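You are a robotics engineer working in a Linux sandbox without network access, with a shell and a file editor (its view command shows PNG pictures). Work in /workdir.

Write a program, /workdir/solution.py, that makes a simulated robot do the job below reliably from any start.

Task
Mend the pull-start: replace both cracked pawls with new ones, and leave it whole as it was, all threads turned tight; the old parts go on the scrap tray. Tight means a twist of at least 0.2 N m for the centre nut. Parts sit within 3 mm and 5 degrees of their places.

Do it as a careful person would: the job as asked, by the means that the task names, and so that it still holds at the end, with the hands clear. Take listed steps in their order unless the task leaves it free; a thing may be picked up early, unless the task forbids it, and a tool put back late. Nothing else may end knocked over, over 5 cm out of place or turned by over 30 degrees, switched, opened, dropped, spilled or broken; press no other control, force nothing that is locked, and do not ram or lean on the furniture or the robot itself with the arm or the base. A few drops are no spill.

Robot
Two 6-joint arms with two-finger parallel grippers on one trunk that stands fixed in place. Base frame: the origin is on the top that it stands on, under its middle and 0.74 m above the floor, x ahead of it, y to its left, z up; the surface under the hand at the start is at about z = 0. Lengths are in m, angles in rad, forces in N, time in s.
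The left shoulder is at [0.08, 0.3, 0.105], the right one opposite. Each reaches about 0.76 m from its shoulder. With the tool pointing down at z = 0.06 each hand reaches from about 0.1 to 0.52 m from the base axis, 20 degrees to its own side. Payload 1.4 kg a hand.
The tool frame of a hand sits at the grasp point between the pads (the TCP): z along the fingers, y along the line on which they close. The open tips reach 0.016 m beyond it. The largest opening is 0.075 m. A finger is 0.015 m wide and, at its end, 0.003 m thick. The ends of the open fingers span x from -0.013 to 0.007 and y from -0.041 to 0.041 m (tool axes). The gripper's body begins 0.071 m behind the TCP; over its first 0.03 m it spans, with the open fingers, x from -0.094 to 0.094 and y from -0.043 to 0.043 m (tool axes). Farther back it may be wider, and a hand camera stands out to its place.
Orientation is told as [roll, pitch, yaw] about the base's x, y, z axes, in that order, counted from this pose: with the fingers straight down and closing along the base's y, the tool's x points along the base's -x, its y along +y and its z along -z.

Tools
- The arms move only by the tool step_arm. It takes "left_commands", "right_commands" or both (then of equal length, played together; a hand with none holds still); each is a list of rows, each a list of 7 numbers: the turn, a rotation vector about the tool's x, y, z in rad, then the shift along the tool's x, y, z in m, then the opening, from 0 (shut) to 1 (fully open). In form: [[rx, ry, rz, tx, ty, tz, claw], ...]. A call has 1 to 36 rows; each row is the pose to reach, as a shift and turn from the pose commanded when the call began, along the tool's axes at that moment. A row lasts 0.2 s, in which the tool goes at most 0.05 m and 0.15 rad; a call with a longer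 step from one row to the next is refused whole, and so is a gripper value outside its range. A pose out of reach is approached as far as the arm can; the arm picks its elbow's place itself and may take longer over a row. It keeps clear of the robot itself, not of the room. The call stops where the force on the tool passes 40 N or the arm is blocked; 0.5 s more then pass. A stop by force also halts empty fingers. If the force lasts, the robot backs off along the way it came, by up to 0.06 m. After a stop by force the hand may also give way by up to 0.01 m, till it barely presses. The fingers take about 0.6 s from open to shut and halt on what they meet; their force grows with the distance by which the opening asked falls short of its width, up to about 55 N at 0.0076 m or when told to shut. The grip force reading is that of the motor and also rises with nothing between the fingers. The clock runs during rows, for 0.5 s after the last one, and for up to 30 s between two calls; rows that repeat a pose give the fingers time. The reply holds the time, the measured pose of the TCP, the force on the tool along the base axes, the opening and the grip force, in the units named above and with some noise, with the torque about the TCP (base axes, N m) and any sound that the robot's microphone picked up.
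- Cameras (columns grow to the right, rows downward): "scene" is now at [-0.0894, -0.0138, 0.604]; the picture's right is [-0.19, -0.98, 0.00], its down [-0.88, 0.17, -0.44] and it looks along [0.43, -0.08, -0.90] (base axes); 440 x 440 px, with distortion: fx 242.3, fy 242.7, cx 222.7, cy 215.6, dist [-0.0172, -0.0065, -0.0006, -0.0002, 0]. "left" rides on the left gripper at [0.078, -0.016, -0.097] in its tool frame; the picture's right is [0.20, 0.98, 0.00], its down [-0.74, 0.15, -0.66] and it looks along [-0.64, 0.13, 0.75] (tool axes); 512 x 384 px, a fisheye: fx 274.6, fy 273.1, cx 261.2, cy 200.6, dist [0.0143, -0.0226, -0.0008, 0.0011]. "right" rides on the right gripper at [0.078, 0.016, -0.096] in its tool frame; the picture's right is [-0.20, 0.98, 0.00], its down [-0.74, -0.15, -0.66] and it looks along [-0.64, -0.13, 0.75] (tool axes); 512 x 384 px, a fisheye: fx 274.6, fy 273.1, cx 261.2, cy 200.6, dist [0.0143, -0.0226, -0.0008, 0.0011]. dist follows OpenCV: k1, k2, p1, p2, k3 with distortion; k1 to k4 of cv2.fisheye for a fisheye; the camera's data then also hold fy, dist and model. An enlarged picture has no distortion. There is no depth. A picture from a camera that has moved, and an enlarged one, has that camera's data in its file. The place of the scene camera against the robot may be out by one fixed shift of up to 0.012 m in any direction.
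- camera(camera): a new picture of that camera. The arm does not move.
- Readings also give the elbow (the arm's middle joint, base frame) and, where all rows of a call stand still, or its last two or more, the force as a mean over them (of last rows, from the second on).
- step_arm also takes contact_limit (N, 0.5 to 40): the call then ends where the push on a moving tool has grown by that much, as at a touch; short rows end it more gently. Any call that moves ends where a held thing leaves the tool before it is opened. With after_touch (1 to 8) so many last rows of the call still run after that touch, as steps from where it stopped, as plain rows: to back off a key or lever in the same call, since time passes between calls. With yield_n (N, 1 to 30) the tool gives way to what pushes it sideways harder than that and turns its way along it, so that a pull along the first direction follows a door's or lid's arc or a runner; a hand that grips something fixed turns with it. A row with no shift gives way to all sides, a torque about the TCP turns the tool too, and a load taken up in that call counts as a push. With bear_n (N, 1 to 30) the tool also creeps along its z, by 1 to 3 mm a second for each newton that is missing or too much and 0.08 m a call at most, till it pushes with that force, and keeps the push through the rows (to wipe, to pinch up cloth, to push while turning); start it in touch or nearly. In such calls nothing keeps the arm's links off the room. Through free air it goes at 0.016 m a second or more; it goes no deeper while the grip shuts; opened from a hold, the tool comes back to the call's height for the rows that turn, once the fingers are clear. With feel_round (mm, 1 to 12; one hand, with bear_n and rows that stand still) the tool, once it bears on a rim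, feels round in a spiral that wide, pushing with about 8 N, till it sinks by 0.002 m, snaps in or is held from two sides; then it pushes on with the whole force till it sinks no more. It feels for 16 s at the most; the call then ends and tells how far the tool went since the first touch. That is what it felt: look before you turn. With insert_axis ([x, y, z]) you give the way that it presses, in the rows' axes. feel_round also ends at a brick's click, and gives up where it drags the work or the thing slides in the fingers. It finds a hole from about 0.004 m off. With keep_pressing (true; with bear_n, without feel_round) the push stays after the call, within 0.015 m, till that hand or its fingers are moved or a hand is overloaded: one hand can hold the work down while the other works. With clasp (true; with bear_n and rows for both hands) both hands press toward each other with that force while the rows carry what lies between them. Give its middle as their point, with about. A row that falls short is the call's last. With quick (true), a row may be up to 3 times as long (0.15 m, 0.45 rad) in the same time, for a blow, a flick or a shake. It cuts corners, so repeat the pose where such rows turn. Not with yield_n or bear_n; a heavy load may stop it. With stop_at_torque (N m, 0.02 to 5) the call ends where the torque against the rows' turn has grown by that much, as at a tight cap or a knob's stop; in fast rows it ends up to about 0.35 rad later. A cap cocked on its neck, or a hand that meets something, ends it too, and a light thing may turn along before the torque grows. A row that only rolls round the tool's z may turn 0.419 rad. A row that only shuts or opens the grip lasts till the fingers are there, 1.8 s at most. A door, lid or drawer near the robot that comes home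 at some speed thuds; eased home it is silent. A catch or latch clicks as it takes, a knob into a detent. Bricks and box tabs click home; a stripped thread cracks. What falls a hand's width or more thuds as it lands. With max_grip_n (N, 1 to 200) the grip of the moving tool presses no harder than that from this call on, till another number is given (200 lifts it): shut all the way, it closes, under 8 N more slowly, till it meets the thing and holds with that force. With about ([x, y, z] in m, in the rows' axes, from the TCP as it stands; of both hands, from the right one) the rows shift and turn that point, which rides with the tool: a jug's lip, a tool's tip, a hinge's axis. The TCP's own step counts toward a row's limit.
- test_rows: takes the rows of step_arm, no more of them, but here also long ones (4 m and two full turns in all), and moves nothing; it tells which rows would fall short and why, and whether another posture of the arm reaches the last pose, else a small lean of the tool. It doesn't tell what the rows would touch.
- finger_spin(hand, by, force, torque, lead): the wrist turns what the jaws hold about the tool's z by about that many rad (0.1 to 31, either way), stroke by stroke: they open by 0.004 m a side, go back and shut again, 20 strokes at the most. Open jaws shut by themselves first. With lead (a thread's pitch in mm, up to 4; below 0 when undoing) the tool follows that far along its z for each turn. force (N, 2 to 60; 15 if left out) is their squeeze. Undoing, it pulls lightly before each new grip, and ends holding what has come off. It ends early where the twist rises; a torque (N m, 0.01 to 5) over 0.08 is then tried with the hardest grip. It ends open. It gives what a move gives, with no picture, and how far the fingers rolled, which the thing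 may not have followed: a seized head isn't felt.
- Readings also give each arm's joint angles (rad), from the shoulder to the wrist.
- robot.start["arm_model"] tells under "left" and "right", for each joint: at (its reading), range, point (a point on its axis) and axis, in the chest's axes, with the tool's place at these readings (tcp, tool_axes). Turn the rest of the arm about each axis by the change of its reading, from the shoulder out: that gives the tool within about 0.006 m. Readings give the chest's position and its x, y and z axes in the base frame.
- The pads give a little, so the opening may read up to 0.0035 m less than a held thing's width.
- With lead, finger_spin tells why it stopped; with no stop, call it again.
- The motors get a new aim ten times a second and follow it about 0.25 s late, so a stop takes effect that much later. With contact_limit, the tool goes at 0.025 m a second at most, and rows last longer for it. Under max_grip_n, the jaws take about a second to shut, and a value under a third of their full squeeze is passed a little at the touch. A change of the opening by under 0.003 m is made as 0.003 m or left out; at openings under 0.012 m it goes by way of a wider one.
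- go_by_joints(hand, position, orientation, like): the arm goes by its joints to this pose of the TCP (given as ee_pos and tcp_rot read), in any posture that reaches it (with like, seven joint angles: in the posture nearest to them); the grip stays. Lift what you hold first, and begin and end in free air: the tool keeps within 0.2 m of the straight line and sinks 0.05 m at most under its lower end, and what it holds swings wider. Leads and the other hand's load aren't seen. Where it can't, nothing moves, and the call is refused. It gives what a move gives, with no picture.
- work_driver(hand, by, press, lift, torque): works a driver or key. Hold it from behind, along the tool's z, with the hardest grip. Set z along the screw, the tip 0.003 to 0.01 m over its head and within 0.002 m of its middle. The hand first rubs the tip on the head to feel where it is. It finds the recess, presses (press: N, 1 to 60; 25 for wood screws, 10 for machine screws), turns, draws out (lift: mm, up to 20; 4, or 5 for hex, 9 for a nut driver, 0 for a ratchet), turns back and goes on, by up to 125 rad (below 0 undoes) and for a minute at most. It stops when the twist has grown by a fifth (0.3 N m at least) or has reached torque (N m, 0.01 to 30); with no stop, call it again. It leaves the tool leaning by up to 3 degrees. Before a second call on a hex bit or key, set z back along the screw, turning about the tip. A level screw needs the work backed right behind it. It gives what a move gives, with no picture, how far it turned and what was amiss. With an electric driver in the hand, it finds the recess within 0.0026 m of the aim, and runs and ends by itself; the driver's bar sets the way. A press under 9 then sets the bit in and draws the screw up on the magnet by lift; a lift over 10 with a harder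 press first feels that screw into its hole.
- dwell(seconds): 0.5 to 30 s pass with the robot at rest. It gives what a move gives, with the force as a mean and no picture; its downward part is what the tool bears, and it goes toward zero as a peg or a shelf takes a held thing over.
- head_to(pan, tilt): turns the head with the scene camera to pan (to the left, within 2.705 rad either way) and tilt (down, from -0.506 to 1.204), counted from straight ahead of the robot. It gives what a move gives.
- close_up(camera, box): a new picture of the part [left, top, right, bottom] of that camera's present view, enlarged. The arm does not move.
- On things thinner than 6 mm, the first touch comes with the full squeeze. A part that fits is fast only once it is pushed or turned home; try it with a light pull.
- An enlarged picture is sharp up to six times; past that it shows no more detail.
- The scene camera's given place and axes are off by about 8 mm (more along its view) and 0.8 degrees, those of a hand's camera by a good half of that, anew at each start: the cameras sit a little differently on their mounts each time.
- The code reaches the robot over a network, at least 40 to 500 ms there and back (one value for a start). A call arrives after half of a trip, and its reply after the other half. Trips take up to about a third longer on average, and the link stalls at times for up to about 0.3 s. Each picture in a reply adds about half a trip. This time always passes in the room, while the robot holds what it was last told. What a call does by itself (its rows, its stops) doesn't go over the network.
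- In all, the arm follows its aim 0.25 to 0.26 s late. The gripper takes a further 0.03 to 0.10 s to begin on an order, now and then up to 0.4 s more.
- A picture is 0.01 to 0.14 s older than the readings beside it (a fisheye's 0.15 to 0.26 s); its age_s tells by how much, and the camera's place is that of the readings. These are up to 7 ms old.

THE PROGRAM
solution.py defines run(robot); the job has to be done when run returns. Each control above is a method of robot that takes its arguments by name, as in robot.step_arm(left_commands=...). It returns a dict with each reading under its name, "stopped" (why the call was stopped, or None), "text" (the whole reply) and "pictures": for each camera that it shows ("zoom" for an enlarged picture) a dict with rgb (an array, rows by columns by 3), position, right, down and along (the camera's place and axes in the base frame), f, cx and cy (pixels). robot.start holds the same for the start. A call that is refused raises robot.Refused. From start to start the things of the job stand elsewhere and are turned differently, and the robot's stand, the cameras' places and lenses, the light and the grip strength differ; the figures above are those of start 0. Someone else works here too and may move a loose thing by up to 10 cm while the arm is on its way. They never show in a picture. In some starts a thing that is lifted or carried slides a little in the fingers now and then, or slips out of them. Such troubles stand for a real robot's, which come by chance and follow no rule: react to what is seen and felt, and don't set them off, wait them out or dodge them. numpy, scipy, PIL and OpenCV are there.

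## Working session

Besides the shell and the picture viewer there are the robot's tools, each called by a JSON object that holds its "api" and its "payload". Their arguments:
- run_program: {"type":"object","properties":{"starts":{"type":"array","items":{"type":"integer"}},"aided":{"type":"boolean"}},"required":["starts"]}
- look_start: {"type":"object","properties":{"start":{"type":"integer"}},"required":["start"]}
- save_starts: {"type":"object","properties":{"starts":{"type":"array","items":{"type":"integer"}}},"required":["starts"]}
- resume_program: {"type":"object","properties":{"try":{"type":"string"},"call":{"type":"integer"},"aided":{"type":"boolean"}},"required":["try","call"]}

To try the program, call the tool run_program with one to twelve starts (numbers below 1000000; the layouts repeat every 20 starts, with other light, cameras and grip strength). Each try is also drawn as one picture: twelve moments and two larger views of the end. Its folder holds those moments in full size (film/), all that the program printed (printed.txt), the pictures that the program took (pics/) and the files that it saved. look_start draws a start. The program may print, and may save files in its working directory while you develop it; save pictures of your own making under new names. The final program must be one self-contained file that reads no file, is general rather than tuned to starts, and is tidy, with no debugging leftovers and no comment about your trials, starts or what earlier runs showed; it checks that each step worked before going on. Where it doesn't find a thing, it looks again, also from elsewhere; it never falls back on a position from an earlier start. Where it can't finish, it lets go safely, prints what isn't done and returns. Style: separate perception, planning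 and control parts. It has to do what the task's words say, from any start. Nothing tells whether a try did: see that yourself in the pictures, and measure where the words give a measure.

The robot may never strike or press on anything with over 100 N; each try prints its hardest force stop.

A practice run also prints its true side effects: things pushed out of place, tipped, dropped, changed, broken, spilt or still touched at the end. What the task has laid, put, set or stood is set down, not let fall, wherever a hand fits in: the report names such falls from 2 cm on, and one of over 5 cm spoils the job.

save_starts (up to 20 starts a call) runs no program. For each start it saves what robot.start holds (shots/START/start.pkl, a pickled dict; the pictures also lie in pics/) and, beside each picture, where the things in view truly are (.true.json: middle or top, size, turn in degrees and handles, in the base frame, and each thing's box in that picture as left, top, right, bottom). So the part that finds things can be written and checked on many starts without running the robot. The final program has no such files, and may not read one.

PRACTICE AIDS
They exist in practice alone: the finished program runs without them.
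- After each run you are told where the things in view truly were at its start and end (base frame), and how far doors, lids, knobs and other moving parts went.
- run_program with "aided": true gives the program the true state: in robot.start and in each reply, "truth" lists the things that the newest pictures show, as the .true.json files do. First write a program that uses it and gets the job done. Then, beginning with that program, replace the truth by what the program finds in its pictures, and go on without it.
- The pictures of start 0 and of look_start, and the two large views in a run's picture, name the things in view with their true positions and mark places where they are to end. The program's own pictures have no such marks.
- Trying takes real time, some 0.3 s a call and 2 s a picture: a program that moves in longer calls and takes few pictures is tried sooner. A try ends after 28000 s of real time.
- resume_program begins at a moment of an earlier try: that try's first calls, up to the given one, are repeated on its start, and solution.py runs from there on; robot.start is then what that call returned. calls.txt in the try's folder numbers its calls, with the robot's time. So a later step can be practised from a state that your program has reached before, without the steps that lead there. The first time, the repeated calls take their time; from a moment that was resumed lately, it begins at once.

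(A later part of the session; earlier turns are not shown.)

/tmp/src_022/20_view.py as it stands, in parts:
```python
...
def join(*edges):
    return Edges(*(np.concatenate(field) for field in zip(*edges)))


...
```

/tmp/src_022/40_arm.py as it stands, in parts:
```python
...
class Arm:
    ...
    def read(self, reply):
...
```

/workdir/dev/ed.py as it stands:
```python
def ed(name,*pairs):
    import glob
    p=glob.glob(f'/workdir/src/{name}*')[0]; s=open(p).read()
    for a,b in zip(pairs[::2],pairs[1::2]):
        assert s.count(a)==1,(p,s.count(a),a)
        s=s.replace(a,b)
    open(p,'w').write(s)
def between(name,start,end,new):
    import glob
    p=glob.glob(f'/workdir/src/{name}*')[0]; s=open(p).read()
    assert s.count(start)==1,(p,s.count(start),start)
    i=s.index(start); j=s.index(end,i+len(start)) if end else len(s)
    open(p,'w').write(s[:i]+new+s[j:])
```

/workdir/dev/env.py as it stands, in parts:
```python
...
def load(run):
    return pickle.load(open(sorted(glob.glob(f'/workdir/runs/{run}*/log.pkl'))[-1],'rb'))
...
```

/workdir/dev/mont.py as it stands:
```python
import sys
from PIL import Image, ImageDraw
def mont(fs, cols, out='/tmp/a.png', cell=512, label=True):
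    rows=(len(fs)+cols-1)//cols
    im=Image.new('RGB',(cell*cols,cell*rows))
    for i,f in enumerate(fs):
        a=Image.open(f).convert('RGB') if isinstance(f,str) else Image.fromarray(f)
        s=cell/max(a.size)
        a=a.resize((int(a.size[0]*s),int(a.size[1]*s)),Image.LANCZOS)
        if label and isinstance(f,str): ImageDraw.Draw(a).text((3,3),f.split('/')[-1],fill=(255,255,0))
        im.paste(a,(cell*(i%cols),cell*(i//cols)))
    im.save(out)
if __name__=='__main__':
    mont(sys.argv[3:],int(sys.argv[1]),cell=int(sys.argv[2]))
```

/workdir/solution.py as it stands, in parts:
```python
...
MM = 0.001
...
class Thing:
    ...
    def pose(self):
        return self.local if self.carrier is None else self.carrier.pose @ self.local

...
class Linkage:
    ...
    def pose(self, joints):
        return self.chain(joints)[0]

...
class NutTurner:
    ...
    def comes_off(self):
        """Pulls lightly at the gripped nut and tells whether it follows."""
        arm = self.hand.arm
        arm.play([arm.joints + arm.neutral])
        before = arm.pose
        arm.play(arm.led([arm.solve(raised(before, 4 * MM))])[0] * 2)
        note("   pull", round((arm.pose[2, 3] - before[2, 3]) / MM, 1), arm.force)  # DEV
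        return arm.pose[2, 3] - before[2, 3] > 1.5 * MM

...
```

{"api": "run_program", "payload": {"starts": [231,234,222,239], "aided": true}}

```text
start 231: the program ran to its end; ended at 1029 s after 525 calls; force stops 0; side effects: none; picture: runs/023_start231/film.png
truly, at the start (base frame, m): white pawl middle [0.151, -0.099, 0.017], turned -76.0 degrees; white pawl middle [0.235, -0.103, 0.017], turned -39.0 degrees; pawl retainer middle [0.265, 0.1, 0.059], turned -90.0 degrees; centre nut middle [0.265, 0.1, 0.079], turned -90.0 degrees; cracked pawl middle [0.236, 0.086, 0.047], turned -105.0 degrees; cracked pawl middle [0.294, 0.114, 0.047], turned 75.0 degrees; scrap tray middle [0.411, -0.118, 0.024], turned -106.0 degrees; blue t-shirt middle [0.326, -0.417, 0.05], its own corners (two of the hem, then the upper outer ends) [[0.369, -0.318, 0.006], [0.35, -0.35, 0.005], [0.286, -0.32, 0.034], [0.301, -0.32, 0.008]], the middle of its top edge [0.305, -0.475, 0.082], 12% lying open; washing basket middle [0.32, -0.42, 0.045], turned 0.0 degrees; pull-start job board middle [0.3, 0.1, 0.005], turned -90.0 degrees; pull-start middle [0.291, 0.1, 0.046], turned -90.0 degrees; pull-start leaflet middle [0.58, 0.1, 0.133], turned -90.0 degrees
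truly, at the end (base frame, m): white pawl middle [0.252, 0.085, 0.047], turned -115.0 degrees; white pawl middle [0.313, 0.102, 0.047], turned 65.0 degrees; pawl retainer middle [0.282, 0.093, 0.059], turned -96.0 degrees; friction washer middle [0.282, 0.093, 0.068], turned -99.0 degrees; centre nut middle [0.282, 0.094, 0.079], turned -95.0 degrees; cracked pawl middle [0.417, -0.092, 0.021], turned -151.0 degrees; cracked pawl middle [0.406, -0.141, 0.021], turned 74.0 degrees; scrap tray middle [0.411, -0.118, 0.024], turned -106.0 degrees; blue t-shirt middle [0.326, -0.417, 0.05], its own corners (two of the hem, then the upper outer ends) [[0.369, -0.318, 0.006], [0.35, -0.35, 0.005], [0.286, -0.32, 0.034], [0.301, -0.32, 0.008]], the middle of its top edge [0.305, -0.475, 0.082], 12% lying open; washing basket middle [0.32, -0.42, 0.045], turned 0.0 degrees; pull-start middle [0.308, 0.089, 0.046], turned -100.0 degrees; pull-start job board middle [0.3, 0.1, 0.005], turned -90.0 degrees; pull-start leaflet middle [0.58, 0.1, 0.133], turned -90.0 degrees
Both pawls are replaced and the nut is tight.

start 234: the program ran to its end; ended at 920 s after 530 calls; force stops 0; side effects: none; picture: runs/023_start234/film.png
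truly, at the start (base frame, m): white pawl middle [0.284, -0.026, 0.017], turned 8.0 degrees; white pawl middle [0.184, -0.116, 0.017], turned -73.0 degrees; pawl retainer middle [0.265, 0.1, 0.059], turned -90.0 degrees; centre nut middle [0.265, 0.1, 0.079], turned -90.0 degrees; cracked pawl middle [0.236, 0.086, 0.047], turned -105.0 degrees; cracked pawl middle [0.294, 0.114, 0.047], turned 75.0 degrees; scrap tray middle [0.375, -0.105, 0.024], turned -90.0 degrees; blue t-shirt middle [0.326, -0.417, 0.05], its own corners (two of the hem, then the upper outer ends) [[0.369, -0.318, 0.006], [0.35, -0.35, 0.005], [0.286, -0.32, 0.034], [0.301, -0.32, 0.008]], the middle of its top edge [0.305, -0.475, 0.082], 12% lying open; washing basket middle [0.32, -0.42, 0.045], turned 0.0 degrees; pull-start leaflet middle [0.573, 0.116, 0.133], turned -92.0 degrees; pull-start job board middle [0.3, 0.1, 0.005], turned -90.0 degrees; pull-start middle [0.291, 0.1, 0.046], turned -90.0 degrees
truly, at the end (base frame, m): white pawl middle [0.252, 0.084, 0.047], turned -114.0 degrees; white pawl middle [0.313, 0.102, 0.047], turned 66.0 degrees; pawl retainer middle [0.282, 0.093, 0.059], turned -99.0 degrees; friction washer middle [0.283, 0.093, 0.068], turned -100.0 degrees; centre nut middle [0.283, 0.093, 0.079], turned 42.0 degrees; cracked pawl middle [0.374, -0.079, 0.021], turned -134.0 degrees; cracked pawl middle [0.373, -0.13, 0.021], turned 135.0 degrees; scrap tray middle [0.375, -0.105, 0.024], turned -90.0 degrees; blue t-shirt middle [0.326, -0.417, 0.05], its own corners (two of the hem, then the upper outer ends) [[0.369, -0.318, 0.006], [0.35, -0.35, 0.005], [0.286, -0.32, 0.034], [0.301, -0.32, 0.008]], the middle of its top edge [0.305, -0.475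, 0.082], 12% lying open; washing basket middle [0.32, -0.42, 0.045], turned 0.0 degrees; pull-start middle [0.308, 0.089, 0.046], turned -99.0 degrees; pull-start job board middle [0.3, 0.1, 0.005], turned -90.0 degrees; pull-start leaflet middle [0.573, 0.116, 0.133], turned -92.0 degrees
Both pawls are replaced and the nut is tight.

start 222: the program ran to its end; ended at 743 s after 443 calls; force stops 0; side effects: none; picture: runs/023_start222/film.png
truly, at the start (base frame, m): white pawl middle [0.16, -0.026, 0.017], turned -49.0 degrees; white pawl middle [0.166, -0.073, 0.017], turned 176.0 degrees; pawl retainer middle [0.265, 0.15, 0.059], turned -90.0 degrees; friction washer middle [0.265, 0.15, 0.068], turned -90.0 degrees; centre nut middle [0.265, 0.15, 0.079], turned -90.0 degrees; cracked pawl middle [0.236, 0.136, 0.047], turned -105.0 degrees; cracked pawl middle [0.294, 0.164, 0.047], turned 75.0 degrees; scrap tray middle [0.382, -0.046, 0.024], turned 45.0 degrees; blue t-shirt middle [0.326, -0.367, 0.05], its own corners (two of the hem, then the upper outer ends) [[0.369, -0.268, 0.006], [0.35, -0.3, 0.005], [0.286, -0.27, 0.035], [0.301, -0.27, 0.008]], the middle of its top edge [0.304, -0.426, 0.082], 12% lying open; washing basket middle [0.32, -0.37, 0.045], turned 0.0 degrees; pull-start job board middle [0.3, 0.15, 0.005], turned -90.0 degrees; pull-start middle [0.291, 0.15, 0.046], turned -90.0 degrees; pull-start leaflet middle [0.584, 0.147, 0.133], turned -92.0 degrees
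truly, at the end (base frame, m): white pawl middle [0.301, 0.164, 0.047], turned 68.0 degrees; white pawl middle [0.241, 0.143, 0.047], turned -112.0 degrees; pawl retainer middle [0.272, 0.153, 0.059], turned -96.0 degrees; friction washer middle [0.271, 0.153, 0.068], turned -95.0 degrees; centre nut middle [0.271, 0.154, 0.079], turned -71.0 degrees; cracked pawl middle [0.399, -0.031, 0.021], turned -45.0 degrees; cracked pawl middle [0.364, -0.062, 0.021], turned 135.0 degrees; scrap tray middle [0.382, -0.046, 0.024], turned 45.0 degrees; blue t-shirt middle [0.326, -0.367, 0.05], its own corners (two of the hem, then the upper outer ends) [[0.369, -0.268, 0.006], [0.35, -0.3, 0.005], [0.286, -0.27, 0.034], [0.301, -0.27, 0.008]], the middle of its top edge [0.304, -0.426, 0.082], 12% lying open; washing basket middle [0.32, -0.37, 0.045], turned 0.0 degrees; pull-start middle [0.297, 0.151, 0.046], turned -97.0 degrees; pull-start job board middle [0.3, 0.15, 0.005], turned -90.0 degrees; pull-start leaflet middle [0.584, 0.147, 0.133], turned -92.0 degrees
Both pawls are replaced and the nut is tight.

start 239: the program ran to its end; ended at 783 s after 487 calls; force stops 0; side effects: none; picture: runs/023_start239/film.png
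truly, at the start (base frame, m): white pawl middle [0.165, -0.058, 0.017], turned -32.0 degrees; white pawl middle [0.218, -0.029, 0.017], turned -43.0 degrees; pawl retainer middle [0.265, 0.1, 0.059], turned -90.0 degrees; centre nut middle [0.265, 0.1, 0.079], turned -90.0 degrees; cracked pawl middle [0.236, 0.086, 0.047], turned -105.0 degrees; cracked pawl middle [0.294, 0.114, 0.047], turned 75.0 degrees; scrap tray middle [0.375, -0.105, 0.024], turned -90.0 degrees; blue t-shirt middle [0.326, -0.417, 0.05], its own corners (two of the hem, then the upper outer ends) [[0.369, -0.318, 0.006], [0.35, -0.35, 0.005], [0.286, -0.32, 0.034], [0.301, -0.32, 0.008]], the middle of its top edge [0.305, -0.475, 0.082], 12% lying open; washing basket middle [0.32, -0.42, 0.045], turned 0.0 degrees; pull-start job board middle [0.3, 0.1, 0.005], turned -90.0 degrees; pull-start leaflet middle [0.578, 0.125, 0.133], turned -91.0 degrees; pull-start middle [0.291, 0.1, 0.046], turned -90.0 degrees
truly, at the end (base frame, m): white pawl middle [0.302, 0.109, 0.047], turned 69.0 degrees; white pawl middle [0.242, 0.088, 0.047], turned -111.0 degrees; pawl retainer middle [0.272, 0.098, 0.059], turned -96.0 degrees; friction washer middle [0.272, 0.099, 0.068], turned -97.0 degrees; centre nut middle [0.272, 0.099, 0.079], turned 179.0 degrees; cracked pawl middle [0.38, -0.084, 0.021], turned -46.0 degrees; cracked pawl middle [0.374, -0.132, 0.021], turned 135.0 degrees; scrap tray middle [0.375, -0.105, 0.024], turned -90.0 degrees; blue t-shirt middle [0.326, -0.417, 0.05], its own corners (two of the hem, then the upper outer ends) [[0.369, -0.318, 0.006], [0.35, -0.35, 0.005], [0.286, -0.32, 0.034], [0.301, -0.32, 0.008]], the middle of its top edge [0.305, -0.475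, 0.082], 12% lying open; washing basket middle [0.32, -0.42, 0.045], turned 0.0 degrees; pull-start middle [0.298, 0.096, 0.046], turned -96.0 degrees; pull-start job board middle [0.3, 0.1, 0.005], turned -90.0 degrees; pull-start leaflet middle [0.578, 0.125, 0.133], turned -91.0 degrees
Both pawls are replaced and the nut is tight.
```

```bash
cd /workdir; for s in 231 234 222 239; do echo "-- $s"; cat runs/023_start$s/printed.txt; grep -E "^(SHOVE|askew|   slid|LOST|HINDERED|REFUSED|TEXT|   split|   pull|lug)" runs/023_start$s/notes.txt | cut -c1-130; grep -B3 "^survey" runs/023_start$s/notes.txt | grep "^roll" | tail -8 | cut -c1-100; done
```

```text
-- 231
Both pawls are replaced and the nut is tight.
   split 2 1
   pull 1.5 [ 0.1  1.4 -2.5]
   pull 1.4 [-0.1 -0.1 -1.9]
   pull 2.6 [ 0.5  0.4 -2.2]
LOST nut
lug 20.7 0.74 [-0.3 -1.4  0.3]
SHOVE 1
askew 26.1 45
   slid [ 0.    0.   -0.07 -3.35 -0.34  0.  ] [-0.1  0.4  0.1]
lug 20.4 0.93 [-0.9 -1.7  0.5]
askew -39.0 48
   slid [ 0.    0.   -0.01  9.76 -6.71  0.  ] [ 0.3 -1.7 -0.9]
lug 20.4 0.73 [-0.5 -1.7  0.4]
askew -9.7 19
roll 29 25 True at 28 F [-1.1  1.2  0.1] M [0.22 0.02 0.37] 25.8 None
roll 25 21 True at 24 F [ 0.2 -0.6 -0.5] M [0.18 0.16 0.43] 25.8 None
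roll 13 -13 True at -12 F [ 1.7 -1.6  1.9] M [0.   0.18 0.17] 26.6 None
roll -2 -12 True at -9 F [ 0.5 -0.3 -0.1] M [ 0.02 -0.14  0.43] 25.8 None
roll -19 19 True at 18 F [ 2.  -1.   1.9] M [-0.09  0.09 -0.13] 26.6 None
roll 31 21 True at 24 F [0.7 1.4 0.2] M [0.13 0.06 0.4 ] 25.8 None
roll 21 17 True at 20 F [-0.3  0.2  0.5] M [0.06 0.06 0.49] 25.8 None
-- 234
Both pawls are replaced and the nut is tight.
   split 2 1
   pull 1.1 [ 0.5  0.1 -1.3]
   pull 1.5 [ 0.  -0.9 -2.2]
LOST new pawl
lug 20.5 0.72 [-0.1 -0.4 -0.6]
SHOVE 1
askew 27.0 47
   slid [ 0.    0.    0.03 -9.16  1.34  0.  ] [-1.7  1.1  0.4]
lug 20.5 0.99 [-0.5  0.6 -0.3]
askew -43.7 42
   slid [ 0.    0.    0.05 10.09 -6.91  0.  ] [0.5 0.  0.6]
lug 20.9 0.72 [0.8 0.7 0.8]
askew -9.3 19
roll 13 -13 True at -12 F [ 1.8 -1.9 -1.2] M [ 0.06 -0.18  0.09] 25.9 None
roll -15 -19 True at -16 F [ 0.9 -2.3  1.8] M [0.05 0.02 0.37] 25.6 None
roll -19 -23 True at -20 F [ 1.3 -2.6  2.4] M [-0.05  0.    0.39] 25.6 None
roll -23 -27 True at -23 F [ 1.  -1.9  2.2] M [-0.01  0.03  0.49] 25.6 None
roll -22 22 True at 21 F [ 1.7 -0.5  1.1] M [-0.23  0.14 -0.07] 25.6 None
roll 31 21 True at 23 F [-0.5 -0.2 -0.3] M [0.07 0.01 0.19] 25.9 None
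roll 21 11 True at 14 F [-0.1  0.4  0. ] M [0.08 0.07 0.41] 25.6 None
roll 11 7 True at 11 F [-0.7  0.8 -0.9] M [ 0.1  -0.02  0.44] 25.6 None
-- 222
Both pawls are replaced and the nut is tight.
   split 2 1
   pull 2.7 [-0.2 -0.2 -1.9]
lug 20.5 0.95 [-0.1 -1.6  0.3]
SHOVE 0
askew -8.1 60
   slid [ 0.    0.   -0.17 -1.4  -3.2   0.  ] [-0.9 -1.   0.7]
lug 20.5 1.22 [-1.   0.3 -0.1]
askew -11.6 60
   slid [ 0.    0.   -0.27  0.38  3.62  0.  ] [-2.1  2.5  0.3]
lug 20.5 0.96 [-0.2  1.5 -0.1]
askew -6.8 7
roll -4 4 True at 3 F [ 0.8 -1.3 -0.3] M [-0.05  0.09 -0.09] 26.5 None
roll -8 -12 True at -9 F [ 1.5 -0.1 -0.5] M [ 0.06 -0.03  0.4 ] 25.7 None
roll -12 -16 True at -13 F [ 1.9 -1.8  1.4] M [0.04 0.01 0.39] 25.7 None
roll -16 -20 True at -16 F [ 1.9 -1.8  1.2] M [ 0.   -0.13  0.45] 25.9 None
roll -6 6 True at 5 F [-1.  -0.5  0.2] M [-0.03 -0.02 -0.11] 26.5 None
roll 15 11 True at 12 F [-0.4  1.1 -0.2] M [ 0.06 -0.01  0.13] 26.2 None
roll 11 1 True at 4 F [-0.2  1.7 -0.2] M [ 0.07 -0.02  0.36] 25.7 None
roll 1 -3 True at 0 F [ 3.8 -1.2  1.2] M [-0.01  0.04  0.44] 25.7 None
-- 239
Both pawls are replaced and the nut is tight.
   split 2 1
   pull 6.2 [-0.1 -0.2 -1.9]
LOST new pawl
lug 20.6 0.74 [ 0.3  0.6 -0.5]
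SHOVE 0
askew -8.0 58
   slid [ 0.    0.   -0.2   0.18 -2.44  0.  ] [ 0.4 -2.3  1.4]
lug 20.6 0.97 [-0.4 -0.9 -0.3]
askew -9.1 62
   slid [ 0.    0.    0.03  1.24 -0.04  0.  ] [ 1.8  0.3 -0.1]
lug 20.7 0.73 [ 1.2 -0.6  0.3]
askew -6.3 8
roll 3 -1 True at 2 F [-0.8  0.6 -0.7] M [0.   0.   0.38] 26.4 None
roll -1 -5 True at -2 F [ 2.8 -1.9  2.2] M [0.01 0.11 0.45] 26.6 None
roll -4 4 True at 3 F [ 2.5 -1.6  1.5] M [-0.04  0.1  -0.11] 26.6 None
roll 7 3 True at 4 F [-0.6  1.9  0.1] M [-0.06 -0.02  0.29] 26.6 None
roll 3 -1 True at 0 F [-1.   0.5 -0.4] M [ 0.15 -0.05  0.1 ] 26.0 None
roll -1 -11 True at -8 F [ 2.3 -1.8 -0.3] M [ 0.07 -0.01  0.43] 25.6 None
roll -5 5 True at 4 F [ 1.1 -2.6  1.3] M [ 0.2   0.07 -0.15] 26.0 None
roll 32 22 True at 25 F [1.1 1.5 0.5] M [-0.12  0.21  0.43] 26.8 None
```

```bash
cd /workdir; cat > /tmp/p.py <<'EOF'
exec(open('/workdir/dev/env.py').read())
import os
for run in sorted(os.listdir('/workdir/runs')):
    if run[:3]<'012' or not os.path.exists(f'/workdir/runs/{run}/log.pkl'): continue
    L=load(run)['log']; out=[]; z=None; on=False
    for e in L:
        if e['kind']=='note' and e['text'].startswith('== STEP'):
            on=e['text'].startswith('== STEP 1 ')
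            if out and not on: break
        if not on: continue
        if e['kind']=='truth':
            T=e['truth'] if isinstance(e['truth'],list) else e['truth'].get('things',[])
            for t in T:
                if t['name']=='centre nut': z=t['foot_top_z'][0] if 'foot_top_z' in t else t['centre'][2]
        if e['kind']=='note':
            if e['text'].startswith('roll') and z is not None: out.append(f'{z*1000:.1f}')
            if e['text'].startswith('   pull'): out.append('P'+e['text'].split()[1])
    if out and any(o[0]=='P' for o in out):
        i=[k for k,o in enumerate(out) if o[0]=='P'][0]
        print(run,' '.join(out[max(i-2,0):]))
EOF
python3 /tmp/p.py 2>&1 | tail -70
```

```text
012_start22 77.0 77.0 P0.4 78.0 P0.2 79.0 P0.2 79.0 P2.2
012_start23 77.0 77.0 P0.3 78.0 P0.7 79.0 P0.4 79.0 P3.0
012_start24 77.0 77.0 P0.4 78.0 P0.8 79.0 P0.5 79.0 P4.5
012_start25 77.0 77.0 P0.7 78.0 P0.4 79.0 P0.6 79.0 P3.8
012_start26 77.0 77.0 P0.3 78.0 P0.3 79.0 P0.4 79.0 P3.4
012_start27 77.0 77.0 P0.3 78.0 P0.6 79.0 P0.4 80.0 P2.8
012_start28 77.0 77.0 P0.4 78.0 P0.6 79.0 P0.6 79.0 P2.7
012_start29 77.0 77.0 P0.6 78.0 P0.5 79.0 P0.5 79.0 P2.3
012_start32 77.0 77.0 P0.4 78.0 P0.4 79.0 P0.3 80.0 P3.7
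012_start36 77.0 77.0 P0.6 78.0 P0.4 79.0 P0.3 81.0 P1.4 80.0 P3.2
012_start37 77.0 77.0 P0.5 78.0 P0.4 79.0 P0.4 79.0 P2.4
012_start38 77.0 77.0 P0.3 78.0 P0.0 79.0 P0.3 79.0 P2.1
013_start41 79.0 79.0 P2.4
013_start42 79.0 80.0 P3.2
013_start44 79.0 79.0 P1.6
013_start45 79.0 79.0 P2.7
013_start47 79.0 79.0 P2.6
013_start55 79.0 79.0 P2.1
014_start41 79.0 79.0 P3.9
014_start42 79.0 79.0 P2.1
014_start44 79.0 79.0 P4.4
014_start47 79.0 79.0 P2.7
014_start49 79.0 79.0 P3.9
014_start55 79.0 79.0 P2.2
015_start100 79.0 79.0 P2.4
015_start103 79.0 79.0 P3.3
015_start104 79.0 79.0 P2.3
015_start106 79.0 79.0 P3.2
015_start108 79.0 79.0 P2.3
015_start110 79.0 79.0 P1.4 79.0 P2.0
015_start111 79.0 79.0 P4.8
015_start112 79.0 79.0 P3.1
015_start113 79.0 79.0 P1.5 79.0 P3.3
015_start114 79.0 79.0 P4.0
015_start118 79.0 79.0 P2.7
015_start119 79.0 79.0 P4.0
016_start120 79.0 79.0 P1.9
016_start121 79.0 79.0 P2.3
016_start122 79.0 79.0 P4.0
016_start123 79.0 79.0 P5.2
016_start125 79.0 79.0 P4.6
016_start127 79.0 79.0 P2.6
016_start129 79.0 79.0 P1.2 79.0 P2.3
016_start132 79.0 79.0 P2.2
016_start136 79.0 79.0 P3.9
016_start137 79.0 79.0 P4.3
018_start120 79.0 79.0 P3.4
018_start121 79.0 79.0 P1.4 79.0 P2.2
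018_start123 79.0 79.0 P4.5
018_start136 79.0 79.0 P2.3
018_start143 79.0 79.0 P4.1
018_start144 79.0 79.0 P4.6
018_start149 79.0 79.0 P2.7
018_start152 79.0 79.0 P2.7
018_start155 79.0 79.0 P3.2
018_start158 79.0 79.0 P2.4
021_start208 79.0 79.0 P3.5
023_start222 79.0 79.0 P2.7
023_start231 79.0 79.0 P1.5 79.0 P1.4 79.0 P2.6
023_start234 79.0 79.0 P1.1 79.0 P1.5
023_start239 79.0 79.0 P6.2
```

```bash
cd /workdir; cat > /tmp/e.py <<'EOF'
exec(open('/workdir/dev/ed.py').read())
ed('80','return arm.pose[2, 3] - before[2, 3] > 1.5 * MM','return arm.pose[2, 3] - before[2, 3] > 1.1 * MM')
EOF
python3 /tmp/e.py; python3 dev/build.py --final; awk 'length>120' solution.py | wc -l; grep -n "DEV\|note(\|record(" solution.py | head; cp solution.py /tmp/final_024.py; rm -rf /tmp/src_024; cp -r src /tmp/src_024; python3 -m pyflakes solution.py 2>&1 | head -5
```

```text
2322 lines
0
python3.13: No module named pyflakes
```

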